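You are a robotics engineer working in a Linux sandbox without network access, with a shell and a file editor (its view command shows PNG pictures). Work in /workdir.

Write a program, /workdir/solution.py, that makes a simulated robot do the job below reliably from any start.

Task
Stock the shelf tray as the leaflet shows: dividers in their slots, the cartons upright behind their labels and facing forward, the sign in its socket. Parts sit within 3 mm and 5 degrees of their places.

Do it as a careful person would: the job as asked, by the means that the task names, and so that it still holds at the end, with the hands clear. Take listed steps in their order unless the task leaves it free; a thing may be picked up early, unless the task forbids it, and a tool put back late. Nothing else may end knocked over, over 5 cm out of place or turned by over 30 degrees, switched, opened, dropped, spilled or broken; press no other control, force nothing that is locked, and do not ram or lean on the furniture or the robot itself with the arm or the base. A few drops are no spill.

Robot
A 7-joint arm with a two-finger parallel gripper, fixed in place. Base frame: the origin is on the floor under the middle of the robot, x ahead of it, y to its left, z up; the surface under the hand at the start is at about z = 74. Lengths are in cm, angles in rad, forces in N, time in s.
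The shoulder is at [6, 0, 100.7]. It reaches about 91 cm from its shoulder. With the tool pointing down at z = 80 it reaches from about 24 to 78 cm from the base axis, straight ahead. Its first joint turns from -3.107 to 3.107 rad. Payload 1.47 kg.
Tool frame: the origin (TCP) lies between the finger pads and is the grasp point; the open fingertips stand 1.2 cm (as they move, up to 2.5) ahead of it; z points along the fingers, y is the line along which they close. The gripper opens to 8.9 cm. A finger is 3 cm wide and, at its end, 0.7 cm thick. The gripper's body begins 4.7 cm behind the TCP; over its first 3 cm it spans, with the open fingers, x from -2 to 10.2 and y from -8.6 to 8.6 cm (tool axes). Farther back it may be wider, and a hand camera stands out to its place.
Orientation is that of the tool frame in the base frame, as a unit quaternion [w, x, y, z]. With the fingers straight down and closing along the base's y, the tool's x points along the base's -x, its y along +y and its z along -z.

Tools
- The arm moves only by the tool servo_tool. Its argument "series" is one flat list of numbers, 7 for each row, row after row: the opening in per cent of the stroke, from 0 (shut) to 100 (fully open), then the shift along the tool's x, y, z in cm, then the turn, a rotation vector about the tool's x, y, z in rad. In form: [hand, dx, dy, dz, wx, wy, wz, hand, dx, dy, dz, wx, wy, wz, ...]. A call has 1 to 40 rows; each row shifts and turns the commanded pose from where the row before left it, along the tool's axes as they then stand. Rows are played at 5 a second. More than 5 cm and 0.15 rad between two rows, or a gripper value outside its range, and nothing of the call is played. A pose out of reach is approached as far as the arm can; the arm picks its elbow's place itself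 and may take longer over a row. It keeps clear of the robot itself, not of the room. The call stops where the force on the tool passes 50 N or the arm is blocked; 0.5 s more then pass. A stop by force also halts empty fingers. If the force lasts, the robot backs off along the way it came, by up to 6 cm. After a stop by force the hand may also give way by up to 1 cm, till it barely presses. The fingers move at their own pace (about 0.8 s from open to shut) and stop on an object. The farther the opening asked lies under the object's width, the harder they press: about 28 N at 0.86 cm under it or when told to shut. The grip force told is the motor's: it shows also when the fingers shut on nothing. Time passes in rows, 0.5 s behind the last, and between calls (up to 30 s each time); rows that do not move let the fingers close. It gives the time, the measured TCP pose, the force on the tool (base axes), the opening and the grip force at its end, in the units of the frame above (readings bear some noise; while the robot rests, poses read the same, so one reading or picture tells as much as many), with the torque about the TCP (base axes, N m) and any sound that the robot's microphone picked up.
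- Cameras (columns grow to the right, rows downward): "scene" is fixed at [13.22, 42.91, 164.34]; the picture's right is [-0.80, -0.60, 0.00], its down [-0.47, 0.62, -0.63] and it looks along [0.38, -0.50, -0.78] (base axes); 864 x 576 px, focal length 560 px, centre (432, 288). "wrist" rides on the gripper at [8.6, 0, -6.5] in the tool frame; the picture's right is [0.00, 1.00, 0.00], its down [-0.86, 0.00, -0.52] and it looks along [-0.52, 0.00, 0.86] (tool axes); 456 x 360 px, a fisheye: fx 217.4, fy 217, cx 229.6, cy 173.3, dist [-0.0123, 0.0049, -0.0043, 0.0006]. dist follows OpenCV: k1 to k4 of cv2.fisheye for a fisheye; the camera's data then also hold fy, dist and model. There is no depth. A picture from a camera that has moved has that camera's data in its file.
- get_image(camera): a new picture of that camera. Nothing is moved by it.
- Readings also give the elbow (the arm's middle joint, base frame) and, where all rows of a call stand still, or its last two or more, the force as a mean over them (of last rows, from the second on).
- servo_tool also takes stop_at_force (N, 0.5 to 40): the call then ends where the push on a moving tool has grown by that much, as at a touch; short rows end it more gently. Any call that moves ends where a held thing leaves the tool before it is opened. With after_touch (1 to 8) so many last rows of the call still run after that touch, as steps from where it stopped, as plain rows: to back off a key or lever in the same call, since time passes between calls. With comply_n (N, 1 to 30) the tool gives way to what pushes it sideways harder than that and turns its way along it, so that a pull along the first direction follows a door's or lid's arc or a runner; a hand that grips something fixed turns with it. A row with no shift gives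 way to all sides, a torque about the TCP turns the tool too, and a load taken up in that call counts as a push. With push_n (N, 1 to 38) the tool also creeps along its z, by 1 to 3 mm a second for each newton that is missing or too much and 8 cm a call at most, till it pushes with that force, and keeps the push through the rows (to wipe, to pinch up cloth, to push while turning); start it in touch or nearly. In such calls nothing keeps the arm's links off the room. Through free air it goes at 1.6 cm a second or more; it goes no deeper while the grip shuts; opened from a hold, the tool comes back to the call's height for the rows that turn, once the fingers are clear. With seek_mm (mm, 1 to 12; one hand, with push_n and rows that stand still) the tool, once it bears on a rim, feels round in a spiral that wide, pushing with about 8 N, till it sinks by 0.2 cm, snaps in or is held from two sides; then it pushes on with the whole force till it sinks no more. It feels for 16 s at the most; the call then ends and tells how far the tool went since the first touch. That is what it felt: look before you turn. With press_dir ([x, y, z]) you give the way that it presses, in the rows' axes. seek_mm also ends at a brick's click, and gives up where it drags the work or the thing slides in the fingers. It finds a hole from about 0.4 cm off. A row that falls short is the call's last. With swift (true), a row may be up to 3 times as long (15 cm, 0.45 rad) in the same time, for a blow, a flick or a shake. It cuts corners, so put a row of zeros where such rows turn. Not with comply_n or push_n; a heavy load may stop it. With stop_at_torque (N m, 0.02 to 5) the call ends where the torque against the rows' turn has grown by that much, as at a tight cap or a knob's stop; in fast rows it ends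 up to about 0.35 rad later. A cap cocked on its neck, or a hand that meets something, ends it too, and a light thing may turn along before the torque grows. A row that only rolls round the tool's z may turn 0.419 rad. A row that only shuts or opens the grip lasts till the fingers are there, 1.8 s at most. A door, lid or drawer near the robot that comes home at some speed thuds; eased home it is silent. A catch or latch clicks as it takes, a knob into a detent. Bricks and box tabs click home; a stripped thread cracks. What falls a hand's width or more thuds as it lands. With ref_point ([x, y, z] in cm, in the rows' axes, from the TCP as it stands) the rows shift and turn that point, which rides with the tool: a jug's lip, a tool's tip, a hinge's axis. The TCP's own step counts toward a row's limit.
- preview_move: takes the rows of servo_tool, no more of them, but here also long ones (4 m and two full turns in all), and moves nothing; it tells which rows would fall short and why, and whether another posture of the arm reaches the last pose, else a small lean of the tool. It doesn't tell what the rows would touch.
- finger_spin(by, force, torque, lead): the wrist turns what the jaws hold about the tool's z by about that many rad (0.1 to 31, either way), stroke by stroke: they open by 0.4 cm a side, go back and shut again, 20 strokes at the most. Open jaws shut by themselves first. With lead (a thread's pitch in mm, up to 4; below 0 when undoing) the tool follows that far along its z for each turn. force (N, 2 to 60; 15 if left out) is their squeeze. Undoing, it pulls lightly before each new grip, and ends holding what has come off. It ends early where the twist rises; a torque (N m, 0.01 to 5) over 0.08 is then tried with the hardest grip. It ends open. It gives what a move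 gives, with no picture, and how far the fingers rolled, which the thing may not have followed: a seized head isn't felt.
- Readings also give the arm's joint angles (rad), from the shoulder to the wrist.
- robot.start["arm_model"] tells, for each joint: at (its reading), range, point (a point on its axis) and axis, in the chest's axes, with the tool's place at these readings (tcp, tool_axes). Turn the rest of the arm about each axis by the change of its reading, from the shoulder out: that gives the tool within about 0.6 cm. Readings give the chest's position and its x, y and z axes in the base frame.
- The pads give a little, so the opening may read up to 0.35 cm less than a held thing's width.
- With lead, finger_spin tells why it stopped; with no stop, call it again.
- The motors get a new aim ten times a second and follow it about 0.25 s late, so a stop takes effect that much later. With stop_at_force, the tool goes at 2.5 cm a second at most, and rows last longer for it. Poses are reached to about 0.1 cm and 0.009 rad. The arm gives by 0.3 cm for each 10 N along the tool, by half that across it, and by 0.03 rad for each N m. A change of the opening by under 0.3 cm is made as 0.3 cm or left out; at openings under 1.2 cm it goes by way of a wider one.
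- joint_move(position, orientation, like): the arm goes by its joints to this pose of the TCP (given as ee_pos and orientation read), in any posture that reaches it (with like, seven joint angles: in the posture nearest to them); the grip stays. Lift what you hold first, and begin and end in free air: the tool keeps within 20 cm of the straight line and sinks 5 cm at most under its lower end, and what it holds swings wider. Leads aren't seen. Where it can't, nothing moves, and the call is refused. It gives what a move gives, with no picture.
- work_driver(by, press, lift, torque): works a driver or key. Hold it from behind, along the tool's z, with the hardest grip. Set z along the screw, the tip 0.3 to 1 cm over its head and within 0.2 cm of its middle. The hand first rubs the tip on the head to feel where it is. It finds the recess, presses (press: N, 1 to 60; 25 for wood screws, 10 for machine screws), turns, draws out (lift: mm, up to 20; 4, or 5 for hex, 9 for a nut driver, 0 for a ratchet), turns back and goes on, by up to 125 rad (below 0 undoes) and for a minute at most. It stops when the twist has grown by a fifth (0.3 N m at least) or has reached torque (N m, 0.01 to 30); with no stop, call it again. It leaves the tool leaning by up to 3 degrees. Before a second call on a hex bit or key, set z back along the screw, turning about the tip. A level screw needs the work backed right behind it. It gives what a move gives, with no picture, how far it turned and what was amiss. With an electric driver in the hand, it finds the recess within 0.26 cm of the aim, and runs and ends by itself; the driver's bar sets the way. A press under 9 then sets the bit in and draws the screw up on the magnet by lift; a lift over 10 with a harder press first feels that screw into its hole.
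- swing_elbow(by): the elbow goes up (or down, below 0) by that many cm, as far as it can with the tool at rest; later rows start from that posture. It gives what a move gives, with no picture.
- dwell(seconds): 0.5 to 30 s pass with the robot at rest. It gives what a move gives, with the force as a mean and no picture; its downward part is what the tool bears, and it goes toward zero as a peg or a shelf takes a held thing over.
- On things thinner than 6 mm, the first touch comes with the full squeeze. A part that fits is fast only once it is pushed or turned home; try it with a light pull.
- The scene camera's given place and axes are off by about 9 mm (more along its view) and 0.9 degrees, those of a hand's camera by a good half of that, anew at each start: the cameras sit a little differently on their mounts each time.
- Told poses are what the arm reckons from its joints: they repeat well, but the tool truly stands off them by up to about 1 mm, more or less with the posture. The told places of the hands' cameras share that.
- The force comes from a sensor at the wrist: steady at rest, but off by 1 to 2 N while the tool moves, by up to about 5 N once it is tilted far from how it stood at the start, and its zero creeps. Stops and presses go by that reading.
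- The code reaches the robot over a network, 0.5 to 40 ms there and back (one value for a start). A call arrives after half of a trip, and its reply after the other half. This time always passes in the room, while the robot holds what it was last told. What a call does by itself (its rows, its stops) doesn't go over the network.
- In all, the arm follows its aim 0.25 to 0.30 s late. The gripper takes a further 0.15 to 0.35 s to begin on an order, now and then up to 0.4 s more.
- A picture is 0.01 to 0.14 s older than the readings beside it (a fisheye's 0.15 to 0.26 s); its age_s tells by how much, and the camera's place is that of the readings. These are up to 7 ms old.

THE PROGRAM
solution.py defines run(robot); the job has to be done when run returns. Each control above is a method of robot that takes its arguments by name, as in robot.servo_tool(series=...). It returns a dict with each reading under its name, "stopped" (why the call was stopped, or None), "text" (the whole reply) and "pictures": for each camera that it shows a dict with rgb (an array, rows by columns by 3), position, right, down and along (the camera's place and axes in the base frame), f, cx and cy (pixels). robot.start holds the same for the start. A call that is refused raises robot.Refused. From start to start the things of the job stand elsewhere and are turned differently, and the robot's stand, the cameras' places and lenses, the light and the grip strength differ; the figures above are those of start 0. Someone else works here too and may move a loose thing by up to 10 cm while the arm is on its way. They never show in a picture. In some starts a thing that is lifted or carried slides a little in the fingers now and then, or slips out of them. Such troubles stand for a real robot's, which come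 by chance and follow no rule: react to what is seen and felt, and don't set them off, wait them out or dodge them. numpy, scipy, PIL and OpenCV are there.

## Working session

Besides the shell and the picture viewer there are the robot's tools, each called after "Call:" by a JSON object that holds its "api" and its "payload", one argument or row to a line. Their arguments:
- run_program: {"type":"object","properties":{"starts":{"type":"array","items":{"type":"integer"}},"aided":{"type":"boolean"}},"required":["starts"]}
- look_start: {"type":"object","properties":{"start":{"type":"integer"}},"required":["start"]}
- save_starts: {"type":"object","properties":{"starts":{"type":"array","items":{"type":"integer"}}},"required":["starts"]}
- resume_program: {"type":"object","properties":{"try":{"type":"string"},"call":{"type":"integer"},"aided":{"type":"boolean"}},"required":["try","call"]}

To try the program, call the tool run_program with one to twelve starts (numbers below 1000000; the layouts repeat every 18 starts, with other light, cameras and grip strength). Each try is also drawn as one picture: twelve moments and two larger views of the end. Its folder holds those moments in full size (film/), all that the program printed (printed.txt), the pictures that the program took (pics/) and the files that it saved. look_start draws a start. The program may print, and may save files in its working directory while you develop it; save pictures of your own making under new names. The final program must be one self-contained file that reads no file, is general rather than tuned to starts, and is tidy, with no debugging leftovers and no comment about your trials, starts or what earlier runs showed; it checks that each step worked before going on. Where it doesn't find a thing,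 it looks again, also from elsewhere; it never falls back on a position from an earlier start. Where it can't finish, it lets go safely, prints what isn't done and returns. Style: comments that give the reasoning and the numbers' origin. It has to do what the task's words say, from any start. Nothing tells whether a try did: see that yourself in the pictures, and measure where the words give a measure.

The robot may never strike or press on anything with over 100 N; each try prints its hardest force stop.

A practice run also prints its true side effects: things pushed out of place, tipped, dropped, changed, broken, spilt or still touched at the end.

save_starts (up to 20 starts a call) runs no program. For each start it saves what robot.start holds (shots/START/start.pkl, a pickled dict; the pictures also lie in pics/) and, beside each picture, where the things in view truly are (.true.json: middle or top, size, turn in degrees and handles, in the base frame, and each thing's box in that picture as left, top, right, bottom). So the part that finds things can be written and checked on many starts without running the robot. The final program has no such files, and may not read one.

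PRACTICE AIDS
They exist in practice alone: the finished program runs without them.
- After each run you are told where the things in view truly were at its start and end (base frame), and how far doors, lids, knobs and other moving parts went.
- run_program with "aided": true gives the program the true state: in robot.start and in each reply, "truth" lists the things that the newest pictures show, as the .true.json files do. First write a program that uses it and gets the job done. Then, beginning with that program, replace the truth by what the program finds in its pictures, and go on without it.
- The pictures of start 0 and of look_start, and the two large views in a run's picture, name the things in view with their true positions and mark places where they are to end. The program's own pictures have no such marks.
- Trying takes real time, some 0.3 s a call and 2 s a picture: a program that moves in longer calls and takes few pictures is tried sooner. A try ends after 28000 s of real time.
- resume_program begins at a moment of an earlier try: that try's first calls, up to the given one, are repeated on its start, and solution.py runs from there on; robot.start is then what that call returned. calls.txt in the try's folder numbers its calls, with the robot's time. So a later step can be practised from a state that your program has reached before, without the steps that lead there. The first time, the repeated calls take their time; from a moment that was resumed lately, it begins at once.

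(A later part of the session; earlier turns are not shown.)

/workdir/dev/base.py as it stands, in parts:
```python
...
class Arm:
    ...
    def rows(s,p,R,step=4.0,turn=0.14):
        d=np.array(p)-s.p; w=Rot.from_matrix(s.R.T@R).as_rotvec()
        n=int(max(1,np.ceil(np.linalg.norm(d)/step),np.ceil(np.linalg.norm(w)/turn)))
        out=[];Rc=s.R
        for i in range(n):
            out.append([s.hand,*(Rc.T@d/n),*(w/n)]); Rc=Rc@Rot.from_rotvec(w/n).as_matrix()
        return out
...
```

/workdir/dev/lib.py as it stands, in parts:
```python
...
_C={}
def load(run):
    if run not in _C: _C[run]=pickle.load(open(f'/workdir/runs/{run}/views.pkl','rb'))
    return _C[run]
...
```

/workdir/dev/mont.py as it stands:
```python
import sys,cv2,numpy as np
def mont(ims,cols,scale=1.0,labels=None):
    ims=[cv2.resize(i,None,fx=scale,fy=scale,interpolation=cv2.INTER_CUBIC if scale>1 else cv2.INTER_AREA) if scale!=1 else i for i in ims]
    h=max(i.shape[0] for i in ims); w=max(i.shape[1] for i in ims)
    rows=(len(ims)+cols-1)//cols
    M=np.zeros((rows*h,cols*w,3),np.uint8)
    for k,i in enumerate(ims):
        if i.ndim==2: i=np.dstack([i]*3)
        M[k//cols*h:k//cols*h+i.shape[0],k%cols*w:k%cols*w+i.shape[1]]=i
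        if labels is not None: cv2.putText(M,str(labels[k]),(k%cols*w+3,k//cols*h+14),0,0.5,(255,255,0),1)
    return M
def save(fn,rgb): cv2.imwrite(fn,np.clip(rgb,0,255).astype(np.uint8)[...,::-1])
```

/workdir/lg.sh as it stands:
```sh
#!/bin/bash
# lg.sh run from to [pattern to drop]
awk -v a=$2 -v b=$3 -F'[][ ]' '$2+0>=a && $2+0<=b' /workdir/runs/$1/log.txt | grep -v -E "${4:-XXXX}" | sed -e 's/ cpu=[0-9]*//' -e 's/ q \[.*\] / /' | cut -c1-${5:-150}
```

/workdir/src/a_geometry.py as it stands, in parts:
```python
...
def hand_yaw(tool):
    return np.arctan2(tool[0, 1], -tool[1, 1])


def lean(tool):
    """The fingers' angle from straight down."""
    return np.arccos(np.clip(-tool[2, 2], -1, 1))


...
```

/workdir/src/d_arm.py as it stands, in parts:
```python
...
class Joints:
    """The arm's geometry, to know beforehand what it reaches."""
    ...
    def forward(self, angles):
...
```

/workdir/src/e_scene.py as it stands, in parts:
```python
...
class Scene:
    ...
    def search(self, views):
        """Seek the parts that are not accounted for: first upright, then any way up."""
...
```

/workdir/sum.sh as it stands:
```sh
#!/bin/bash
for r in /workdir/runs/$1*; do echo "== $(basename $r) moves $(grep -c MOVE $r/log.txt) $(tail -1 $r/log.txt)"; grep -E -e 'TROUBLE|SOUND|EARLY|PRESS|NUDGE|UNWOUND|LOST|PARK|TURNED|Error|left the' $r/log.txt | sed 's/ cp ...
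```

Call:
{"api": "run_program", "payload": {
  "starts": [13,15,100,101,102,103,104,105],
  "aided": true
}}

```text
start 13: the program ran to its end; ended at 992 s after 533 calls; force stops 0; side effects: none; picture: runs/016_start13/film.png
truly, at the start (base frame, cm): shelf divider middle [39.2, 18.9, 77.0], turned -78.0 degrees; shelf divider middle [36.3, 25.5, 77.0], turned -94.0 degrees; shelf divider middle [36.9, 32.0, 77.0], turned -80.0 degrees; shelf divider middle [42.3, -18.0, 77.0], turned -91.0 degrees; shelf divider middle [35.7, -25.9, 77.0], turned -73.0 degrees; multivitamin carton middle [59.4, -21.0, 79.5], turned 109.0 degrees; multivitamin carton middle [52.9, 21.7, 79.5], turned -86.0 degrees; multivitamin carton middle [72.4, 37.5, 79.5], turned -7.0 degrees; ascorbic acid carton middle [48.6, 39.3, 79.7], turned -51.0 degrees; ascorbic acid carton middle [67.5, -31.4, 79.7], turned -9.0 degrees; ascorbic acid carton middle [51.7, -23.8, 79.7], turned -100.0 degrees; cough syrup carton middle [51.6, 29.2, 79.3], turned -5.0 degrees; cough syrup carton middle [66.5, -40.9, 79.3], turned -74.0 degrees; cough syrup carton middle [51.7, -41.7, 79.3], turned -161.0 degrees; allergy syrup carton middle [57.1, 36.8, 79.3], turned -135.0 degrees; allergy syrup carton middle [53.5, -33.6, 79.3], turned -112.0 degrees
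truly, at the end (base frame, cm): shelf divider middle [50.9, 12.8, 77.6], turned -90.0 degrees; shelf divider middle [51.0, 6.4, 77.6], turned -90.0 degrees; shelf divider middle [50.9, 0.0, 77.6], turned -90.0 degrees; shelf divider middle [50.9, -6.4, 77.6], turned 90.0 degrees; shelf divider middle [51.1, -12.8, 77.6], turned -90.0 degrees; multivitamin carton middle [55.9, 9.8, 80.1], turned -89.0 degrees; multivitamin carton middle [46.1, 9.6, 80.1], turned -90.0 degrees; multivitamin carton middle [51.0, 9.7, 80.1], turned -89.0 degrees; ascorbic acid carton middle [45.8, 3.3, 80.3], turned -90.0 degrees; ascorbic acid carton middle [50.8, 3.3, 80.3], turned -90.0 degrees; ascorbic acid carton middle [56.0, 3.2, 80.3], turned -90.0 degrees; cough syrup carton middle [46.2, -3.1, 79.9], turned -90.0 degrees; cough syrup carton middle [50.9, -3.1, 79.9], turned -90.0 degrees; cough syrup carton middle [56.0, -3.1, 79.9], turned -90.0 degrees; allergy syrup carton middle [51.2, -9.5, 79.9], turned -90.0 degrees; allergy syrup carton middle [56.2, -9.6, 79.9], turned -90.0 degrees

start 15: the program ran to its end; ended at 1161 s after 650 calls; force stops 0; side effects: none; picture: runs/016_start15/film.png
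truly, at the start (base frame, cm): shelf divider middle [36.5, 14.0, 77.0], turned -77.0 degrees; shelf divider middle [40.8, 21.8, 77.0], turned -93.0 degrees; shelf divider middle [38.1, 30.2, 77.0], turned -97.0 degrees; shelf divider middle [35.9, -26.3, 77.0], turned -91.0 degrees; shelf divider middle [35.5, -33.1, 77.0], turned -85.0 degrees; multivitamin carton middle [59.9, -27.3, 79.5], turned 75.0 degrees; multivitamin carton middle [52.8, 14.4, 79.5], turned -85.0 degrees; multivitamin carton middle [67.4, 37.1, 79.5], turned -60.0 degrees; ascorbic acid carton middle [52.7, 34.3, 79.7], turned -41.0 degrees; ascorbic acid carton middle [67.9, -33.9, 79.7], turned -25.0 degrees; ascorbic acid carton middle [51.3, -26.0, 79.7], turned -90.0 degrees; cough syrup carton middle [53.2, 24.2, 79.3], turned 6.0 degrees; cough syrup carton middle [68.4, -44.8, 79.3], turned -82.0 degrees; cough syrup carton middle [60.1, -43.8, 79.3], turned -162.0 degrees; allergy syrup carton middle [66.4, 25.2, 79.3], turned -116.0 degrees; allergy syrup carton middle [49.7, -37.6, 79.3], turned -103.0 degrees
truly, at the end (base frame, cm): shelf divider middle [51.0, -11.4, 77.6], turned -90.0 degrees; shelf divider middle [50.9, -5.0, 77.6], turned 90.0 degrees; shelf divider middle [50.9, -17.8, 77.6], turned -90.0 degrees; shelf divider middle [50.9, 1.4, 77.6], turned -90.0 degrees; shelf divider middle [50.9, 7.8, 77.6], turned -90.0 degrees; multivitamin carton middle [50.9, 4.7, 80.1], turned -89.0 degrees; multivitamin carton middle [55.9, 4.8, 80.1], turned -89.0 degrees; multivitamin carton middle [45.9, 4.6, 80.1], turned -89.0 degrees; ascorbic acid carton middle [55.9, -1.7, 80.3], turned -89.0 degrees; ascorbic acid carton middle [51.0, -1.7, 80.3], turned -90.0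 degrees; ascorbic acid carton middle [45.9, -1.7, 80.3], turned -89.0 degrees; cough syrup carton middle [55.9, -8.0, 79.9], turned -89.0 degrees; cough syrup carton middle [51.0, -8.2, 79.9], turned -90.0 degrees; cough syrup carton middle [46.0, -8.1, 79.9], turned -90.0 degrees; allergy syrup carton middle [46.0, -14.6, 79.9], turned -90.0 degrees; allergy syrup carton middle [51.1, -14.5, 79.9], turned -90.0 degrees
the arm stopped: stopped in row 6: the held thing left the tool; the commanded pose is now the measured one

start 100: the program ran to its end; ended at 1477 s after 838 calls; force stops 0; side effects: none; picture: runs/016_start100/film.png
truly, at the start (base frame, cm): shelf divider middle [35.2, 29.0, 77.0], turned -77.0 degrees; shelf divider middle [37.4, 36.5, 77.0], turned -85.0 degrees; shelf divider middle [37.0, 40.4, 77.0], turned -93.0 degrees; shelf divider middle [36.8, -10.6, 77.0], turned -100.0 degrees; shelf divider middle [39.7, -15.8, 77.0], turned -87.0 degrees; multivitamin carton middle [60.3, -10.7, 79.5], turned 69.0 degrees; multivitamin carton middle [50.7, 32.6, 79.5], turned -88.0 degrees; multivitamin carton middle [61.2, 50.0, 79.5], turned -157.0 degrees; ascorbic acid carton middle [50.2, 52.1, 79.7], turned -100.0 degrees; ascorbic acid carton middle [61.4, -23.0, 79.7], turned 26.0 degrees; ascorbic acid carton middle [52.9, -12.3, 79.7], turned -99.0 degrees; cough syrup carton middle [52.0, 40.4, 79.3], turned 0.0 degrees; cough syrup carton middle [63.7, -33.6, 79.3], turned -82.0 degrees; cough syrup carton middle [50.1, -33.8, 79.3], turned -156.0 degrees; allergy syrup carton middle [71.0, 31.6, 79.3], turned -110.0 degrees; allergy syrup carton middle [48.6, -22.7, 79.3], turned -69.0 degrees
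truly, at the end (base frame, cm): shelf divider middle [50.9, 22.8, 77.6], turned -90.0 degrees; shelf divider middle [51.1, -2.8, 77.6], turned 90.0 degrees; shelf divider middle [51.0, 3.6, 77.6], turned 90.0 degrees; shelf divider middle [51.0, 16.4, 77.6], turned -90.0 degrees; shelf divider middle [51.0, 10.0, 77.6], turned 90.0 degrees; multivitamin carton middle [45.9, 19.6, 80.1], turned -90.0 degrees; multivitamin carton middle [55.9, 19.7, 80.1], turned -90.0 degrees; multivitamin carton middle [51.1, 19.7, 80.1], turned -90.0 degrees; ascorbic acid carton middle [51.0, 13.2, 80.3], turned -90.0 degrees; ascorbic acid carton middle [55.8, 13.3, 80.3], turned -90.0 degrees; ascorbic acid carton middle [46.0, 13.2, 80.3], turned -90.0 degrees; cough syrup carton middle [50.7, 6.9, 79.9], turned -90.0 degrees; cough syrup carton middle [46.0, 6.7, 79.9], turned -90.0 degrees; cough syrup carton middle [55.9, 6.9, 79.9], turned -90.0 degrees; allergy syrup carton middle [51.1, 0.5, 79.9], turned -89.0 degrees; allergy syrup carton middle [56.0, 0.4, 79.9], turned -90.0 degrees
the fingers met something on their way to the cough syrup carton
the fingers met something on their way to the cough syrup carton
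the fingers met something on their way to the cough syrup carton
the fingers met something on their way to the cough syrup carton
the fingers met something on their way to the cough syrup carton
the fingers met something on their way to the cough syrup carton
Not done: 1 x cough syrup carton not in place.

start 101: the program ran to its end; ended at 920 s after 484 calls; force stops 0; side effects: none; picture: runs/016_start101/film.png
truly, at the start (base frame, cm): shelf divider middle [41.9, 20.3, 77.0], turned -76.0 degrees; shelf divider middle [43.1, 26.8, 77.0], turned -89.0 degrees; shelf divider middle [42.9, 32.6, 77.0], turned -78.0 degrees; shelf divider middle [41.5, -21.6, 77.0], turned -101.0 degrees; shelf divider middle [43.2, -30.2, 77.0], turned -92.0 degrees; multivitamin carton middle [67.8, -24.4, 79.5], turned 47.0 degrees; multivitamin carton middle [58.6, 19.3, 79.5], turned -91.0 degrees; multivitamin carton middle [69.9, 40.6, 79.5], turned -80.0 degrees; ascorbic acid carton middle [55.3, 41.3, 79.7], turned -82.0 degrees; ascorbic acid carton middle [65.3, -36.5, 79.7], turned 19.0 degrees; ascorbic acid carton middle [57.6, -22.8, 79.7], turned -117.0 degrees; cough syrup carton middle [56.4, 31.6, 79.3], turned -18.0 degrees; cough syrup carton middle [72.6, -36.5, 79.3], turned -99.0 degrees; cough syrup carton middle [52.1, -43.2, 79.3], turned -176.0 degrees; allergy syrup carton middle [66.1, 31.7, 79.3], turned -120.0 degrees; allergy syrup carton middle [56.2, -30.9, 79.3], turned -96.0 degrees
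truly, at the end (base frame, cm): shelf divider middle [56.1, -6.4, 77.6], turned -90.0 degrees; shelf divider middle [56.0, 0.0, 77.6], turned -90.0 degrees; shelf divider middle [56.1, -12.8, 77.6], turned 90.0 degrees; shelf divider middle [56.0, 6.4, 77.6], turned -90.0 degrees; shelf divider middle [56.1, 12.8, 77.6], turned 90.0 degrees; multivitamin carton middle [61.0, 9.6, 80.1], turned -89.0 degrees; multivitamin carton middle [51.0, 9.6, 80.1], turned -90.0 degrees; multivitamin carton middle [55.9, 9.7, 80.1], turned -90.0 degrees; ascorbic acid carton middle [61.0, 3.3, 80.3], turned -90.0 degrees; ascorbic acid carton middle [56.0, 3.3, 80.3], turned -90.0 degrees; ascorbic acid carton middle [51.1, 3.2, 80.3], turned -89.0 degrees; cough syrup carton middle [61.1, -3.0, 79.9], turned -90.0 degrees; cough syrup carton middle [56.1, -3.2, 79.9], turned -89.0 degrees; cough syrup carton middle [51.1, -3.3, 79.9], turned -89.0 degrees; allergy syrup carton middle [61.1, -9.5, 79.9], turned -90.0 degrees; allergy syrup carton middle [51.2, -9.7, 79.9], turned -89.0 degrees

start 102: the program ran to its end; ended at 1573 s after 852 calls; force stops 0; side effects: none; picture: runs/016_start102/film.png
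truly, at the start (base frame, cm): shelf divider middle [37.8, 25.5, 77.0], turned -101.0 degrees; shelf divider middle [38.5, 31.1, 77.0], turned -91.0 degrees; shelf divider middle [38.5, 35.7, 77.0], turned -90.0 degrees; shelf divider middle [38.8, -16.2, 77.0], turned -103.0 degrees; shelf divider middle [38.7, -21.7, 77.0], turned -89.0 degrees; multivitamin carton middle [59.9, -17.7, 79.5], turned 88.0 degrees; multivitamin carton middle [51.2, 31.6, 79.5], turned -86.0 degrees; multivitamin carton middle [70.9, 44.7, 79.5], turned -57.0 degrees; ascorbic acid carton middle [58.7, 44.6, 79.7], turned -54.0 degrees; ascorbic acid carton middle [59.2, -28.9, 79.7], turned -6.0 degrees; ascorbic acid carton middle [51.7, -14.7, 79.7], turned -110.0 degrees; cough syrup carton middle [44.0, 40.9, 79.3], turned 12.0 degrees; cough syrup carton middle [70.5, -30.2, 79.3], turned -108.0 degrees; cough syrup carton middle [48.6, -39.2, 79.3], turned 8.0 degrees; allergy syrup carton middle [67.5, 34.5, 79.3], turned -116.0 degrees; allergy syrup carton middle [49.5, -30.4, 79.3], turned -97.0 degrees
truly, at the end (base frame, cm): shelf divider middle [50.9, 17.8, 77.6], turned -90.0 degrees; shelf divider middle [50.9, 5.0, 77.6], turned 90.0 degrees; shelf divider middle [50.9, 11.4, 77.6], turned 90.0 degrees; shelf divider middle [51.0, -1.4, 77.6], turned 90.0 degrees; shelf divider middle [51.0, -7.8, 77.6], turned 90.0 degrees; multivitamin carton middle [45.8, 14.5, 80.1], turned -90.0 degrees; multivitamin carton middle [55.9, 14.5, 80.1], turned -89.0 degrees; multivitamin carton middle [51.0, 14.5, 80.1], turned -90.0 degrees; ascorbic acid carton middle [51.0, 8.1, 80.3], turned -90.0 degrees; ascorbic acid carton middle [55.9, 8.2, 80.3], turned -90.0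 degrees; ascorbic acid carton middle [45.9, 8.3, 80.3], turned -89.0 degrees; cough syrup carton middle [55.9, 1.9, 79.9], turned -90.0 degrees; cough syrup carton middle [51.0, 1.7, 79.9], turned -89.0 degrees; cough syrup carton middle [46.0, 1.8, 79.9], turned -90.0 degrees; allergy syrup carton middle [51.0, -4.7, 79.9], turned -90.0 degrees; allergy syrup carton middle [55.9, -4.5, 79.9], turned -90.0 degrees
the arm stopped: stopped in row 6: the held thing left the tool; the commanded pose is now the measured one
the arm stopped: stopped in row 6: the held thing left the tool; the commanded pose is now the measured one
the arm stopped: stopped in row 6: the held thing left the tool; the commanded pose is now the measured one
the arm stopped: stopped in row 6: the held thing left the tool; the commanded pose is now the measured one
the arm stopped: stopped in row 10: the held thing left the tool; the commanded pose is now the measured one

start 103: the program ran to its end; ended at 1074 s after 587 calls; force stops 0; side effects: none; picture: runs/016_start103/film.png
truly, at the start (base frame, cm): shelf divider middle [39.2, 18.9, 77.0], turned -78.0 degrees; shelf divider middle [36.3, 25.5, 77.0], turned -94.0 degrees; shelf divider middle [36.9, 32.0, 77.0], turned -80.0 degrees; shelf divider middle [42.3, -18.0, 77.0], turned -91.0 degrees; shelf divider middle [35.7, -25.9, 77.0], turned -73.0 degrees; multivitamin carton middle [59.4, -21.0, 79.5], turned 109.0 degrees; multivitamin carton middle [53.0, 21.7, 79.5], turned -86.0 degrees; multivitamin carton middle [72.4, 37.5, 79.5], turned -7.0 degrees; ascorbic acid carton middle [48.6, 39.2, 79.7], turned -51.0 degrees; ascorbic acid carton middle [67.5, -31.5, 79.7], turned -9.0 degrees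; ascorbic acid carton middle [51.7, -23.8, 79.7], turned -100.0 degrees; cough syrup carton middle [51.6, 29.2, 79.3], turned -5.0 degrees; cough syrup carton middle [66.5, -41.0, 79.3], turned -74.0 degrees; cough syrup carton middle [51.7, -41.7, 79.3], turned -161.0 degrees; allergy syrup carton middle [57.2, 36.8, 79.3], turned -135.0 degrees; allergy syrup carton middle [53.5, -33.7, 79.3], turned -112.0 degrees
truly, at the end (base frame, cm): shelf divider middle [50.9, 6.4, 77.6], turned -90.0 degrees; shelf divider middle [51.0, -6.4, 77.6], turned -90.0 degrees; shelf divider middle [51.1, 0.0, 77.6], turned -90.0 degrees; shelf divider middle [51.0, 12.7, 77.6], turned 90.0 degrees; shelf divider middle [51.0, -12.8, 77.6], turned -90.0 degrees; multivitamin carton middle [55.9, 9.5, 80.1], turned -89.0 degrees; multivitamin carton middle [45.9, 9.6, 80.1], turned -90.0 degrees; multivitamin carton middle [50.9, 9.5, 80.1], turned -90.0 degrees; ascorbic acid carton middle [56.0, 3.1, 80.3], turned -90.0 degrees; ascorbic acid carton middle [51.0, 3.0, 80.3], turned -90.0 degrees; ascorbic acid carton middle [46.0, 3.0, 80.3], turned -90.0 degrees; cough syrup carton middle [46.1, -3.3, 79.9], turned -90.0 degrees; cough syrup carton middle [51.0, -3.3, 79.9], turned -90.0 degrees; cough syrup carton middle [56.0, -3.2, 79.9], turned -90.0 degrees; allergy syrup carton middle [50.9, -9.7, 79.9], turned -90.0 degrees; allergy syrup carton middle [56.1, -9.6, 79.9], turned -90.0 degrees
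the arm stopped: stopped in row 7: the held thing left the tool; the commanded pose is now the measured one

start 104: the program ran to its end; ended at 1283 s after 731 calls; force stops 0; side effects: none; picture: runs/016_start104/film.png
truly, at the start (base frame, cm): shelf divider middle [40.4, 7.7, 77.0], turned -89.0 degrees; shelf divider middle [36.9, 12.6, 77.0], turned -94.0 degrees; shelf divider middle [38.7, 25.6, 77.0], turned -110.0 degrees; shelf divider middle [36.4, -28.8, 77.0], turned -82.0 degrees; shelf divider middle [36.5, -33.9, 77.0], turned -97.0 degrees; multivitamin carton middle [60.1, -29.4, 79.5], turned 106.0 degrees; multivitamin carton middle [53.1, 9.9, 79.5], turned -81.0 degrees; multivitamin carton middle [73.6, 27.1, 79.5], turned -76.0 degrees; ascorbic acid carton middle [38.1, 33.6, 79.7], turned -43.0 degrees; ascorbic acid carton middle [69.8, -39.8, 79.7], turned 27.0 degrees; ascorbic acid carton middle [52.5, -31.5, 79.7], turned -86.0 degrees; cough syrup carton middle [52.8, 21.3, 79.3], turned 23.0 degrees; cough syrup carton middle [68.7, -49.8, 79.3], turned -101.0 degrees; cough syrup carton middle [54.2, -50.2, 79.3], turned 160.0 degrees; allergy syrup carton middle [67.0, 14.5, 79.3], turned -96.0 degrees; allergy syrup carton middle [46.0, -42.1, 79.3], turned -121.0 degrees
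truly, at the end (base frame, cm): shelf divider middle [50.7, 2.9, 77.6], turned -90.0 degrees; shelf divider middle [50.9, -16.3, 77.6], turned -90.0 degrees; shelf divider middle [51.0, -22.7, 77.6], turned 90.0 degrees; shelf divider middle [50.9, -3.5, 77.6], turned -89.0 degrees; shelf divider middle [51.0, -9.9, 77.6], turned -90.0 degrees; multivitamin carton middle [45.7, -0.2, 80.1], turned -89.0 degrees; multivitamin carton middle [55.8, -0.1, 80.1], turned -89.0 degrees; multivitamin carton middle [50.7, -0.2, 80.1], turned -89.0 degrees; ascorbic acid carton middle [45.7, -6.7, 80.3], turned -89.0 degrees; ascorbic acid carton middle [50.9, -6.6, 80.3], turned -90.0 degrees; ascorbic acid carton middle [55.8, -6.7, 80.3], turned -89.0 degrees; cough syrup carton middle [46.0, -13.2, 79.9], turned -89.0 degrees; cough syrup carton middle [51.0, -13.1, 79.9], turned -89.0 degrees; cough syrup carton middle [55.8, -12.8, 79.9], turned -90.0 degrees; allergy syrup carton middle [46.1, -19.5, 79.9], turned -89.0 degrees; allergy syrup carton middle [56.1, -19.3, 79.9], turned -89.0 degrees
the divider does not go down to its place
the arm stopped: stopped in row 23: the held thing left the tool; the commanded pose is now the measured one

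start 105: the program ran to its end; ended at 1139 s after 630 calls; force stops 0; side effects: none; picture: runs/016_start105/film.png
truly, at the start (base frame, cm): shelf divider middle [36.5, 14.0, 77.0], turned -77.0 degrees; shelf divider middle [40.8, 21.8, 77.0], turned -93.0 degrees; shelf divider middle [38.0, 30.2, 77.0], turned -97.0 degrees; shelf divider middle [35.9, -26.3, 77.0], turned -91.0 degrees; shelf divider middle [35.5, -33.1, 77.0], turned -85.0 degrees; multivitamin carton middle [59.9, -27.2, 79.5], turned 75.0 degrees; multivitamin carton middle [52.8, 14.4, 79.5], turned -85.0 degrees; multivitamin carton middle [67.4, 37.1, 79.5], turned -60.0 degrees; ascorbic acid carton middle [52.7, 34.3, 79.7], turned -41.0 degrees; ascorbic acid carton middle [67.9, -33.8, 79.7], turned -25.0 degrees; ascorbic acid carton middle [51.3, -26.0, 79.7], turned -90.0 degrees; cough syrup carton middle [53.2, 24.2, 79.3], turned 6.0 degrees; cough syrup carton middle [68.4, -44.8, 79.3], turned -82.0 degrees; cough syrup carton middle [60.1, -43.8, 79.3], turned -161.0 degrees; allergy syrup carton middle [66.4, 25.2, 79.3], turned -116.0 degrees; allergy syrup carton middle [49.7, -37.6, 79.3], turned -103.0 degrees
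truly, at the end (base frame, cm): shelf divider middle [51.1, -11.4, 77.6], turned -90.0 degrees; shelf divider middle [51.0, -5.0, 77.6], turned 90.0 degrees; shelf divider middle [51.0, -17.8, 77.6], turned -90.0 degrees; shelf divider middle [51.1, 1.4, 77.6], turned -90.0 degrees; shelf divider middle [50.9, 7.8, 77.6], turned -90.0 degrees; multivitamin carton middle [50.9, 4.5, 80.1], turned -90.0 degrees; multivitamin carton middle [56.0, 4.4, 80.1], turned -90.0 degrees; multivitamin carton middle [46.0, 4.4, 80.1], turned -90.0 degrees; ascorbic acid carton middle [56.0, -1.8, 80.3], turned -89.0 degrees; ascorbic acid carton middle [51.0, -2.0, 80.3], turned -90.0 degrees; ascorbic acid carton middle [46.0, -1.9, 80.3], turned -90.0 degrees; cough syrup carton middle [56.0, -8.3, 79.9], turned -90.0 degrees; cough syrup carton middle [51.0, -8.4, 79.9], turned -90.0 degrees; cough syrup carton middle [46.1, -8.3, 79.9], turned -90.0 degrees; allergy syrup carton middle [46.1, -14.5, 79.9], turned -90.0 degrees; allergy syrup carton middle [51.0, -14.8, 79.9], turned -90.0 degrees
the fingers met something on their way to the divider
```

```bash
cd /workdir; ./sum.sh 016 40 | grep -v -E 'MOVE' | cut -c1-130 | head -120
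```

```text
== 016_start100 moves 25 [838 t=1476 cpu=103] END
[143 t=285]   PRESS [ 0.7 -2.6  0.3] [ -9.  -3. -19.]
[168 t=334]   PRESS [-0.2 -1.3  0.2] [ -8.   0. -11.]
[381 t=741]   PRESS [-0.2 -0.1  0. ] [ 1. -5.  0.]
[386 t=753]   print 0.94 0.0 TURNED
[393 t=762] TROUBLE the fingers met something on their way to the cough syrup carton ['0.98']
[446 t=844] TROUBLE the fingers met something on their way to the cough syrup carton ['1.00']
[496 t=921]   print 0.94 0.0 TURNED
[500 t=927] TROUBLE the fingers met something on their way to the cough syrup carton ['1.00']
[553 t=1009] TROUBLE the fingers met something on their way to the cough syrup carton ['1.00']
[606 t=1091] TROUBLE the fingers met something on their way to the cough syrup carton ['1.00']
[657 t=1168]   print 0.95 0.0 TURNED
[660 t=1174] TROUBLE the fingers met something on their way to the cough syrup carton ['0.98']
[786 t=1403]   PRESS [ 0.6 -2.5  0.9] [-35.  -3.   2.]
== 016_start101 moves 18 [484 t=920 cpu=69] END
[138 t=271]   PRESS [-1.  -0.4  3.9] [  1. -28.  -2.]
[140 t=272]   EARLY False [-0.08  0.02  2.52] ['0.54', '0.73'] err[-0.19  0.05  0.02  0.57]
[140 t=272]   NUDGE [-0.99 -0.15]
[167 t=324]   PRESS [-3.3 -0.5  4.7] [ -4. -20.  -7.]
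[169 t=325]   EARLY False [ 0.   -0.01  2.49] ['0.46', '0.90'] err[-0.12  0.08  0.09  0.13]
[169 t=325]   NUDGE [-1.   -0.05]
[174 t=331]   PRESS [0.6 0.4 0.4] [  0.  -1. -22.]
== 016_start102 moves 26 [852 t=1573 cpu=119] END
[80 t=164]   PRESS [-1.   0.5  3.8] [ -8. -11.  -1.]
[101 t=209]   PRESS [ 0.2 -0.5  2.9] [-2. 17.  3.]
[103 t=210]   EARLY False [-0.07  0.05  2.45] ['0.38', '0.71'] err[ 0.13 -0.06 -0.05 -0.08]
[103 t=210]   NUDGE [ 0.97 -0.25]
[131 t=265]   PRESS [2.9 1.6 1.4] [ 14.   5. -16.]
[155 t=316]   PRESS [-0.6  0.4  5.3] [ 3. 39.  4.]
[157 t=317]   EARLY False [0.02 0.1  2.74] ['0.31', '0.59'] err[ 0.12 -0.01  0.34 -0.17]
[157 t=317]   NUDGE [1.   0.08]
[165 t=327]   PRESS [-1.2  1.7  6.2] [  6. -22. -13.]
[187 t=375]   PRESS [-0.1  1.7  5.9] [ 6. 29.  0.]
[189 t=376]   EARLY False [-0.04  0.    2.32] ['0.44', '0.53'] err[ 0.13 -0.    0.52 -0.48]
[189 t=376]   NUDGE [0.95 0.31]
[194 t=382]   PRESS [1.2 2.  5.3] [ 11.   8. -13.]
[231 t=449]    servo 40  [59.39, -17.89, 93.01] f [0.4, -0.6, -0.8] g 3.51 0.1 q [-0.31  0.21 -0.04  1.95  0.1   0.79  2.76] stopp
[231 t=449] TROUBLE the arm stopped: stopped in row 6: the held thing left the tool; the commanded pose is now the measured one ['
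[231 t=449] LOST multivitamin carton (59.72,-17.89,82.74 y178.3 l0.1)
[287 t=555]    servo 40  [59.18, -17.73, 92.95] f [-0.1, -0.1, -0.6] g 3.59 0.0 q [-0.21  0.2  -0.14  1.96  0.14  0.78  2.73] stop
[287 t=555] TROUBLE the arm stopped: stopped in row 6: the held thing left the tool; the commanded pose is now the measured one ['
[287 t=555] LOST multivitamin carton (59.43,-17.69,82.72 y178.9 l0.2)
[349 t=679]   PRESS [-1.  -0.2  5.4] [-4. 20.  3.]
[351 t=680]   EARLY False [-0.26 -0.03  2.6 ] ['0.42', '0.80'] err[0.04 0.01 0.   0.47]
[351 t=680]   NUDGE [0.97 0.25]
[472 t=900]    servo 32  [43.96, 40.82, 92.08] f [-0.6, -0.4, -0.5] g 3.8 0.0 q [ 0.47  0.35  0.41  1.75 -0.16  1.07  0.7 ] stoppe
[472 t=900] TROUBLE the arm stopped: stopped in row 6: the held thing left the tool; the commanded pose is now the measured one ['
[472 t=900] LOST cough syrup carton (43.98,40.80,82.22 y102.9 l0.1)
[522 t=984]   print 0.97 0.0 TURNED
[526 t=994]    servo 31  [48.43, -39.29, 93.17] f [-0.4, -0.5, -0.3] g 3.8 0.1 q [-0.45  0.41 -0.36  1.63  0.16  1.13 -1.  ] stopp
[526 t=994] TROUBLE the arm stopped: stopped in row 6: the held thing left the tool; the commanded pose is now the measured one ['
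[526 t=994] LOST cough syrup carton (48.52,-39.24,83.31 y98.4 l0.2)
[590 t=1106]   print 0.98 0.0 TURNED
[594 t=1110]   print 0.98 0.0 TURNED
[612 t=1140]   print 0.97 0.0 TURNED
[716 t=1342]    servo 27  [67.26, 34.47, 98.6] f [-0.3, -0.7, 0.3] g 3.72 0.2 q [ 0.35  0.89  0.54  0.78 -0.59  1.47  1.18] stoppe
[716 t=1342] TROUBLE the arm stopped: stopped in row 10: the held thing left the tool; the commanded pose is now the measured one 
[716 t=1342] LOST allergy syrup carton (67.45,34.44,88.62 y-26.0 l0.3)
[800 t=1496]   PRESS [0.6 2.7 1.1] [36. -1. -6.]
== 016_start103 moves 20 [587 t=1074 cpu=77] END
[82 t=169]   PRESS [-0.5  0.7  5.9] [ 2.  7. -9.]
[105 t=203]   PRESS [-4.2 -0.2  6.1] [  3. -15.  -7.]
[107 t=204]   EARLY False [ 0.03 -0.03  2.52] ['0.47', '0.54'] err[-0.09 -0.08  0.22  0.34]
[107 t=204]   NUDGE [-1.   -0.08]
[112 t=210]   PRESS [0.7 3.1 0.8] [ 18.   6. -24.]
[137 t=249]   PRESS [-0.3  3.2  1. ] [ 17.   0. -14.]
[160 t=287]   PRESS [-0.4  2.8  1.1] [12.  5. -9.]
[181 t=321]   PRESS [0.2 3.  1.1] [ 17.   8. -24.]
[341 t=630]   print 0.96 0.0 TURNED
[355 t=660]   print 0.98 0.0 TURNED
[359 t=667]   print 0.83 0.0 TURNED
[364 t=677]    servo 28  [51.55, 29.1, 94.57] f [0.0, -0.6, 0.1] g 3.76 0.0 q [-0.01  0.31  0.65  1.78 -0.21  1.12  0.8 ] stopped 
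[364 t=677] TROUBLE the arm stopped: stopped in row 7: the held thing left the tool; the commanded pose is now the measured one ['
[364 t=677] LOST cough syrup carton (51.64,29.05,84.77 y85.2 l0.2)
[414 t=760]   print 0.83 0.0 TURNED
[428 t=790]   print 0.97 0.0 TURNED
[527 t=993]   PRESS [-0.2  2.1  4.8] [23. 12. -4.]
[529 t=994]   EARLY False [-0.03 -0.17  1.48] ['0.64', '0.84'] 
[529 t=994]   NUDGE [0.51 0.86]
== 016_start104 moves 22 [731 t=1283 cpu=90] END
[80 t=161]   PRESS [ 0.1 -3.4  3.5] [-16. -27. -20.]
[82 t=162]   EARLY False [-0.07 -0.01  2.68] ['0.52', '0.30'] err[-0.09  0.02  2.68  0.22]
[82 t=162]   NUDGE [-0.66 -0.75]
[90 t=170]   PRESS [-1.2  1.4  6.3] [ 12.   8. -10.]
[92 t=171]   EARLY True [-0.06 -0.11  2.64] ['0.66', '0.28'] err[-0.05  0.04  2.64  0.82]
[117 t=208]   PRESS [-0.3 -0.3  0.4] [-7.  7.  3.]
[159 t=290]   PRESS [-0.6 -2.9 -0.8] [-5.  5.  0.]
[179 t=318]   PRESS [-3.1  0.4  3.8] [  6. -14.   4.]
[181 t=319]   EARLY False [ 0.03 -0.02  2.44] ['0.49', '0.85'] err[ 0.03  0.04  0.04 -0.08]
[181 t=319]   NUDGE [-1.   -0.01]
[203 t=355]   PRESS [-0.5  0.   3.5] [-1. 21. -1.]
[205 t=356]   EARLY False [-0.03  0.01  3.88] ['0.61', '0.31'] err[0.13 0.07 2.28 0.2 ]
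[205 t=356]   NUDGE [1.   0.04]
[209 t=361]   PRESS [ 0.6 -0.9  3.5] [-12.  21.  -3.]
[211 t=362]   EARLY False [ 0.12 -0.03  3.87] ['0.61', '0.30'] err[0.16 0.   2.27 0.71]
[211 t=362]   NUDGE [1. 0.]
[217 t=370]   PRESS [-0.7 -1.3  4.4] [ -8. -34.   3.]
[219 t=371]   EARLY False [ 0.32 -0.    3.24] ['0.51', '0.27'] err[0.16 0.05 2.34 0.46]
[219 t=371]   NUDGE [-0.96 -0.27]
[223 t=375]   PRESS [ 0.2 -1.2  3.8] [-5. 25.  7.]
[225 t=376]   EARLY False [ 0.12 -0.02  3.68] ['0.39', '0.33'] err[0.21 0.01 2.28 0.37]
[225 t=376]   NUDGE [ 0.96 -0.3 ]
[230 t=382]   PRESS [ 2.5 -0.1  2.1] [  6. -27.   2.]
[232 t=385]   PRESS [-1.2 -0.2  2.8] [  1. -20.  -1.]
[234 t=386]   EARLY False [ 0.32 -0.07  3.13] ['0.57', '0.30'] err[0.13 0.08 2.23 0.46]
[234 t=386]   NUDGE [-0.99 -0.12]
[239 t=391]   PRESS [0.  0.7 4.6] [ 5. 32. -4.]
[241 t=392]   EARLY False [ 0.17 -0.05  3.67] ['0.45', '0.28'] err[ 0.15 -0.01  2.27  0.47]
[241 t=392]   NUDGE [0.99 0.11]
[245 t=398]   PRESS [-3.6  0.1  4.8] [ -2. -28.   0.]
[247 t=398]   EARLY False [ 0.36 -0.06  3.24] ['0.58', '0.25'] err[ 0.18 -0.01  2.34  0.34]
[247 t=398]   NUDGE [-1.    0.05]
[252 t=404]   PRESS [ 0.5 -0.3  2.8] [ 4. 21. -1.]
[254 t=405]   EARLY False [ 0.13 -0.    3.55] ['0.43', '0.26'] err[0.11 0.04 2.25 0.47]
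[254 t=405]   NUDGE [ 0.97 -0.23]
[258 t=410] TROUBLE the divider does not go down to its place ['0.26']
[268 t=428]   PRESS [-1.2 -0.1  5. ] [  5. -44.   1.]
[399 t=662]   PRESS [-1.5 -0.5  5.4] [ 8. 17.  3.]
[492 t=842]    servo 34  [54.33, 3.5, 98.53] f [-0.9, 0.0, -0.5] g 3.81 0.1 q [-0.11  0.04  0.18  1.94 -0.01  1.16  0.7 ] stopped 
[492 t=842] TROUBLE the arm stopped: stopped in row 23: the held thing left the tool; the commanded pose is now the measured one [
```

```bash
cd /workdir && cat > dev/acc.py <<'E'
import re,sys,glob,numpy as np
np.set_printoptions(precision=2,suppress=True,linewidth=170)
num=lambda s:np.array([float(x) for x in re.findall(r'-?\d+\.?\d*(?:e-?\d+)?',s)])
allr=[]
for r in sorted(glob.glob(f'/workdir/runs/{sys.argv[1]}*')):
    t=open(r+'/log.txt').read(); rows=[]
    for blk in t.split('MOVE ')[1:]:
        h=blk.split('\n')[0]
        if 'carton' not in h or 'PARK' in h: continue
        lo=re.search(r'lowered \[([^\]]*)\]',blk); pl=re.search(r'placed \(\w+, array\(\[([^\]]*)\]',blk)
        if not(lo and pl): continue
        errs=re.findall(r'settle \w+ (\S+) .*err\[([^\]]*)\]',blk)
        g=num(h.split('grasp')[1]); e=[num(x[1])[:2] for x in errs] if len(errs)==2 else [np.full(2,np.nan)]*2
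        rows.append([*num(lo[1])[:2],*num(pl[1]),g[3],g[4],*e[0],*e[1]])
    R=np.array(rows); allr.append(R)
    print(r[-8:],len(R),'lowered',R[:,:2].mean(0),R[:,:2].std(0),'placed',R[:,2:4].mean(0),R[:,2:4].std(0),'pickerr',np.nanmean(R[:,6:8],0),np.nanstd(R[:,6:8],0),'puterr',np.nanmean(R[:,8:10],0),np.nanstd(R[:,8:10],0))
R=np.concatenate(allr)
for yaw in (0,90,-90,180):
    s=R[abs((R[:,4]-yaw+180)%360-180)<5]
    if len(s): d=s[:,2:4]-s[:,:2]; print(yaw,len(s),'lowered',s[:,:2].mean(0),s[:,:2].std(0),'placed-lowered',d.mean(0),d.std(0),'placed',s[:,2:4].mean(0),s[:,2:4].std(0))
print(R[np.argsort(-np.hypot(R[:,2],R[:,3]))[:8]])
E
python dev/acc.py 016; ./lg.sh 016_start100 366 394 'XXX' 170
```

```text
start100 12 lowered [ 0.02 -0.01] [0.06 0.03] placed [-0.03  0.08] [0.12 0.06] pickerr [-0.02  0.14] [0.04 0.03] puterr [-0.02  0.14] [0.04 0.03]
start101 12 lowered [ 0.05 -0.  ] [0.05 0.02] placed [0.08 0.07] [0.04 0.04] pickerr [0.07 0.11] [0.04 0.03] puterr [0.08 0.11] [0.03 0.04]
start102 15 lowered [0.05 0.01] [0.05 0.03] placed [-0.04 -0.08] [0.07 0.12] pickerr [-0.1  -0.14] [0.03 0.03] puterr [-0.1  -0.13] [0.03 0.04]
start103 13 lowered [0.02 0.02] [0.05 0.03] placed [ 0.04 -0.09] [0.06 0.05] pickerr [-0.02 -0.12] [0.03 0.04] puterr [ 0.04 -0.12] [0.03 0.03]
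start104 13 lowered [ 0.03 -0.02] [0.04 0.03] placed [-0.01  0.13] [0.09 0.07] pickerr [-0.04  0.17] [0.04 0.03] puterr [-0.04  0.17] [0.03 0.04]
start105 14 lowered [ 0.03 -0.01] [0.03 0.04] placed [ 0.05 -0.12] [0.06 0.08] pickerr [-0.01 -0.17] [0.06 0.04] puterr [-0.   -0.18] [0.03 0.04]
_start13 13 lowered [ 0.01 -0.01] [0.04 0.03] placed [0.07 0.06] [0.12 0.06] pickerr [0.14 0.09] [0.05 0.05] puterr [0.15 0.09] [0.04 0.03]
_start15 14 lowered [ 0.04 -0.01] [0.05 0.04] placed [-0.05  0.14] [0.09 0.06] pickerr [-0.05  0.13] [0.04 0.03] puterr [-0.04  0.15] [0.02 0.04]
0 65 lowered [ 0.03 -0.  ] [0.06 0.03] placed-lowered [-0.02  0.04] [0.1  0.13] placed [0.01 0.03] [0.11 0.12]
90 1 lowered [0.02 0.03] [0. 0.] placed-lowered [ 0.07 -0.01] [0. 0.] placed [0.09 0.02] [0. 0.]
-90 39 lowered [ 0.03 -0.  ] [0.03 0.04] placed-lowered [-0.02  0.  ] [0.07 0.11] placed [ 0.02 -0.  ] [0.08 0.11]
180 1 lowered [ 0.03 -0.05] [0. 0.] placed-lowered [-0.16  0.12] [0. 0.] placed [-0.13  0.07] [0. 0.]
[[  0.01   0.06  -0.24   0.27  -0.    24.    -0.04   0.17  -0.08   0.07]
 [ -0.12  -0.04  -0.32   0.12   0.     0.    -0.08   0.16  -0.03   0.13]
 [  0.05   0.03   0.32   0.08   0.     0.     0.03   0.08   0.18   0.02]
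 [  0.    -0.03  -0.08  -0.28 -90.     0.    -0.08  -0.17  -0.04  -0.17]
 [  0.01   0.01  -0.24   0.16   0.     0.    -0.08   0.16  -0.03   0.16]
 [  0.01  -0.03  -0.09  -0.27 -90.     0.    -0.09  -0.15  -0.14  -0.16]
 [ -0.04   0.02  -0.22   0.17  -0.    24.    -0.03   0.16  -0.02   0.2 ]
 [  0.07   0.04   0.21  -0.14   0.     0.     0.02  -0.1   -0.03  -0.13]]
[367 t=709]   view 61
[367 t=709]   settle cough 0.95 (46.10,6.83,74.60 y0.6 l0.0) err[-0.    0.13  0.05  0.56]
[367 t=709]   print 0.96 0.0 
[367 t=709]   placed (1, array([ 0.05, -0.05]))
[367 t=709] MOVE cough syrup carton (51.78,40.60,74.00 y90.4 l0.0) -> (-0.00,-3.20,0.60 y-0.0 l0.0) cost 1.23 open 6.9 grasp (0.00,0.00,10.61 y0.0 l0.0)
[368 t=711]    servo 1  [46.17, 6.91, 91.56] f [0.7, 0.7, -0.7] g 6.84 0.0  
[369 t=719]    servo 40  [51.66, 40.6, 90.46] f [0.7, 0.6, -0.6] g 6.84 0.0  
[371 t=720]   view 62
[371 t=720]   settle cough 0.91 (51.92,40.56,74.00 y91.2 l0.0) err[-0.08  0.16  0.05  1.17]
[371 t=720]   print 0.98 1.8 
[372 t=721]    servo 3  [51.79, 40.55, 88.45] f [0.8, 0.7, -0.6] g 6.84 0.1  
[373 t=726]    servo 21 F [51.74, 40.6, 84.47] f [0.7, 0.7, -0.6] g 6.84 0.1  
[374 t=727]    servo 1  [51.75, 40.6, 84.5] f [1.1, 1.0, 0.0] g 4.67 22.4  
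[375 t=734]    servo 30  [50.97, 6.95, 99.15] f [0.7, 0.8, -2.0] g 4.67 22.2  
[377 t=735]   view 63
[377 t=735]   trayfit 1 0.85 0.08
[378 t=736]    servo 1  [50.96, 6.95, 99.09] f [0.7, 0.8, -2.0] g 4.67 21.8  
[379 t=739]    servo 39 F [50.96, 6.97, 95.66] f [0.5, 0.3, -2.3] g 4.67 21.8 stopped in row 12: the force on the tool changed by as much as was ask 
[380 t=740]    servo 3  [50.98, 6.96, 95.47] f [0.8, 0.7, -2.0] g 4.67 22.4  
[381 t=741]    servo 3  [50.99, 6.97, 95.15] f [0.5, 0.7, -2.0] g 4.67 22.1  
[381 t=741]   PRESS [-0.2 -0.1  0. ] [ 1. -5.  0.]
[382 t=749]    servo 39 F [50.92, 6.89, 85.07] f [0.6, 0.7, -0.7] g 4.67 21.8 stopped in row 39: the force on the tool changed by as much as was ask 
[382 t=749]   lowered [-0.12 -0.04 -0.03]
[383 t=750]    servo 1  [50.92, 6.89, 85.08] f [0.6, 0.6, -0.5] g 5.43 0.1  
[384 t=752]    servo 6  [50.99, 6.94, 92.09] f [0.7, 0.7, -0.8] g 5.43 0.0  
[386 t=753]   view 64
[386 t=753]   settle cough 1.00 (50.67,7.03,74.60 y0.5 l0.0) err[-0.03  0.13  0.05  0.5 ]
[386 t=753]   print 0.94 0.0 TURNED
[386 t=753]   placed (None, array([-0.32,  0.12]))
[386 t=753] MOVE cough syrup carton (50.67,7.03,74.60 y0.5 l0.0) -> (-0.00,-3.20,0.60 y-0.0 l0.0) cost 3.53 open 5.4 grasp (0.00,0.00,10.61 y0.0 l0.0)
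[387 t=754]    servo 1  [50.98, 6.94, 92.05] f [0.7, 0.7, -0.7] g 5.43 0.0  
[388 t=755]    servo 2  [50.65, 7.05, 91.25] f [0.6, 0.6, -0.5] g 5.43 0.0  
[390 t=756]   view 65
[390 t=756]   settle cough 0.98 (50.69,7.03,74.60 y0.4 l0.0) err[-0.01  0.13  0.05  0.41]
[390 t=756]   print 0.92 0.0 
[391 t=757]    servo 3  [50.74, 7.1, 89.21] f [0.6, 0.7, -0.5] g 5.43 0.0  
[392 t=760]    servo 21 F [50.71, 7.0, 87.44] f [0.6, 0.4, -0.4] g 5.43 0.0 stopped in row 12: the force on the tool changed by as much as was ask 
[393 t=762]    servo 5  [50.7, 7.05, 93.49] f [0.7, 0.5, -0.7] g 5.43 0.1  
[393 t=762] TROUBLE the fingers met something on their way to the cough syrup carton ['0.98']
[394 t=767]    servo 23  [50.84, -33.29, 103.22] f [1.4, 0.6, -0.4] g 5.43 0.2  
```

```bash
cd /workdir && cat > dev/t49.py <<'E'
from lib import *
import re
for run in sys.argv[1:]:
    t=open(f'/workdir/runs/{run}/log.txt').read(); V=load(run)['views']
    rows=[]
    for m in re.finditer(r'view (\d+)\n[^\n]*settle (\w+) (\S+) \(([^,]*),([^,]*),(\S*) y(\S*) l0.0\) err\[([^\]]*)\]',t):
        T=V[int(m[1])]['tool']; e=[float(x) for x in m[8].split()]
        if float(m[3])>.6: rows.append((hand_yaw(T),e[0],e[1],float(m[4]),float(m[5]),m[2]=='divid',lean(T)))
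    R=np.array(rows); c,s=np.cos(R[:,0]),np.sin(R[:,0]); o=np.ones(len(R)); z=0*o
    A=np.r_[np.c_[o,z,c,-s],np.c_[z,o,s,c]]; b=np.r_[R[:,1],R[:,2]]
    x=np.linalg.lstsq(A,b,rcond=None)[0]; sd=np.sqrt(np.diag(inv(A.T@A)))*np.std(A@x-b)
    print(run,len(R),'base',x[:2],'tool',x[2:],'+-',sd[:1],'res',np.std(A@x-b).round(3),'div',R[R[:,5]==1,1:3].mean(0),'cart',R[R[:,5]==0,1:3].mean(0))
    print('    ',*re.findall(r'seat True \d+ (.*)',t)[:3],sep=' | '); _C.clear()
E
cd dev; python t49.py 016_start{13,15,100,101,102,103,104,105}
```

```text
016_start13 34 base [0.12 0.1 ] tool [0.03 0.01] +- [0.01] res 0.048 div [0.15 0.12] cart [0.14 0.09]
     | (51.11,0.10,74.00 y-0.0 l0.0) [0.06 0.38 0.12] [ 0.08 -0.    0.25] | (51.12,0.11,74.00 y0.0 l0.0) [0.02 0.34 0.13] [0.05 0.04 0.24] | (51.12,0.10,74.00 y0.4 l0.0) [-0.03  0.32  0.11] [ 0.    0.15 -0.12]Traceback (most recent call last):
  File "/workdir/dev/t49.py", line 13, in <module>
    print('    ',*re.findall(r'seat True \d+ (.*)',t)[:3],sep=' | '); _C.clear()
                                                                      ^^
NameError: name '_C' is not defined
```

```bash
cd /workdir/dev; sed -i 's/; _C.clear()/; import lib; lib._C.clear()/' t49.py; python t49.py 016_start{13,15,100,101,102,103,104,105}
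```

```text
016_start13 34 base [0.12 0.1 ] tool [0.03 0.01] +- [0.01] res 0.048 div [0.15 0.12] cart [0.14 0.09]
     | (51.11,0.10,74.00 y-0.0 l0.0) [0.06 0.38 0.12] [ 0.08 -0.    0.25] | (51.12,0.11,74.00 y0.0 l0.0) [0.02 0.34 0.13] [0.05 0.04 0.24] | (51.12,0.10,74.00 y0.4 l0.0) [-0.03  0.32  0.11] [ 0.    0.15 -0.12]
016_start15 39 base [-0.06  0.14] tool [0.01 0.  ] +- [0.01] res 0.038 div [-0.06  0.14] cart [-0.04  0.14]
     | (50.93,-4.80,74.00 y0.1 l0.0) [-0.24  0.13  0.98] [-0.34 -0.22  0.53] | (50.93,-4.89,74.00 y0.1 l0.0) [-0.2  0.1  1. ] [-0.37 -0.16  0.55] | (50.94,-4.89,74.00 y0.4 l0.0) [-0.2   0.13  0.98] [-0.34 -0.14  0.17]
016_start100 40 base [-0.02  0.13] tool [-0.01  0.01] +- [0.01] res 0.035 div [-0.02  0.15] cart [-0.02  0.14]
     | (51.01,10.06,74.00 y-0.0 l0.0) [0.03 0.2  0.49] [0.27 0.11 0.05] | (50.96,10.11,74.00 y0.0 l0.0) [-0.09  0.15  0.52] [ 0.14  0.19 -0.02] | (50.97,10.11,74.00 y0.3 l0.0) [-0.13  0.09  0.52] [ 0.03  0.29 -0.27]
016_start101 32 base [0.07 0.12] tool [-0.   -0.01] +- [0.01] res 0.033 div [0.06 0.12] cart [0.07 0.11]
     | (56.08,0.15,74.00 y0.2 l0.0) [ 0.57 -0.27  0.21] [-0.17  0.35 -0.2 ] | (56.05,0.07,74.00 y0.1 l0.0) [ 0.71 -0.3   0.2 ] [-0.26  0.26 -0.17] | (56.06,0.08,74.00 y0.3 l0.0) [ 0.63 -0.27  0.16] [-0.2   0.41 -0.4 ]
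016_start102 43 base [-0.11 -0.13] tool [0.02 0.01] +- [0.01] res 0.037 div [-0.11 -0.12] cart [-0.1  -0.13]
     | (50.88,4.83,74.00 y-0.1 l0.0) [ 0.49 -0.2   0.21] [ 0.22 -0.2   0.58] | (50.88,4.87,74.00 y-0.1 l0.0) [ 0.42 -0.25  0.21] [ 0.14 -0.18  0.53] | (50.88,4.87,74.00 y0.4 l0.0) [ 0.35 -0.27  0.19] [ 0.11 -0.03  0.06]
016_start103 36 base [-0.   -0.13] tool [0.02 0.01] +- [0.01] res 0.041 div [ 0.   -0.13] cart [ 0.01 -0.12]
     | (51.01,-0.06,74.00 y0.1 l0.0) [ 0.34 -0.17  0.04] [-0.14  0.58  0.13] | (51.00,-0.13,74.00 y0.1 l0.0) [ 0.45 -0.15  0.05] [-0.11  0.52  0.15] | (51.00,-0.14,74.00 y0.3 l0.0) [ 0.42 -0.16  0.02] [-0.15  0.59 -0.15]
016_start104 39 base [-0.04  0.17] tool [0.02 0.01] +- [0.01] res 0.051 div [-0.01  0.19] cart [-0.04  0.17]
     | (50.96,-9.83,74.00 y0.1 l0.0) [ 0.01  0.11 -0.21] [-0.15  0.2   0.19] | (50.94,-9.85,74.00 y0.0 l0.0) [ 0.01  0.1  -0.21] [-0.19  0.24  0.21] | (50.95,-9.85,74.00 y0.5 l0.0) [-0.04  0.14 -0.23] [-0.12  0.35 -0.22]
016_start105 39 base [-0.01 -0.16] tool [ 0.06 -0.01] +- [0.02] res 0.078 div [ 0.08 -0.19] cart [-0.   -0.18]
     | (51.00,-5.18,74.00 y0.0 l0.0) [-0.33  0.39 -0.17] [-0.24  0.46 -0.17] | (50.97,-5.21,74.00 y0.0 l0.0) [-0.36  0.38 -0.17] [-0.29  0.57 -0.13] | (50.97,-5.19,74.00 y0.2 l0.0) [-0.4   0.29 -0.18] [-0.44  0.64 -0.33]
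```

```bash
cd /workdir/dev; cat > t50.py <<'E'
from lib import *
import lib
np.set_printoptions(precision=3)
for run in sys.argv[1:]:
    d=load(run); V=d['views']; A=[];b=[]
    for v in V:
        T=v['tool']; A.append(np.c_[np.eye(3),T[:3,:3]]); b.append(np.array(v['pic']['position'])-T[:3,3])
    A=np.concatenate(A); b=np.concatenate(b); x=np.linalg.lstsq(A,b,rcond=None)[0]
    s=d['start']; J=Joints(s)
    print(run,'base',x[:3],'tool',x[3:],'res',np.std(A@x-b).round(3),'chest',s['chest position'], 'fk-told',J.forward(np.array(s['joint angles']))[0][:3,3]-s['ee_pos']); lib._C.clear()
E
python t50.py 016_start{13,15,100,101,102,103,104,105}
```

```text
016_start13 base [0.121 0.105 0.018] tool [ 8.632 -0.    -6.453] res 0.017 chest [-0.01, 0.0, 100.7] fk-told [-0.04   0.034  0.054]
016_start15 base [-0.069  0.125  0.007] tool [ 8.63  -0.001 -6.463] res 0.016 chest [0.01, 0.01, 100.72] fk-told [-0.02  -0.042 -0.001]
016_start100 base [-0.008  0.119  0.004] tool [ 8.632 -0.003 -6.465] res 0.017 chest [0.01, -0.0, 100.69] fk-told [-0.02  -0.017 -0.024]
016_start101 base [0.078 0.08  0.007] tool [ 8.627  0.001 -6.466] res 0.017 chest [-0.02, 0.0, 100.7] fk-told [-0.03  -0.02  -0.043]
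016_start102 base [-0.115 -0.105  0.008] tool [ 8.631 -0.001 -6.46 ] res 0.017 chest [-0.0, -0.0, 100.7] fk-told [-0.001  0.022  0.047]
016_start103 base [ 0.025 -0.167  0.003] tool [ 8.627 -0.002 -6.465] res 0.017 chest [-0.01, -0.01, 100.7] fk-told [-0.066  0.026 -0.032]
016_start104 base [-0.022  0.16   0.007] tool [ 8.63   0.    -6.462] res 0.017 chest [-0.0, 0.0, 100.7] fk-told [0.014 0.021 0.009]
016_start105 base [ 0.014 -0.158 -0.   ] tool [ 8.633 -0.    -6.468] res 0.016 chest [0.02, 0.01, 100.7] fk-told [0.09 0.05 0.  ]
```

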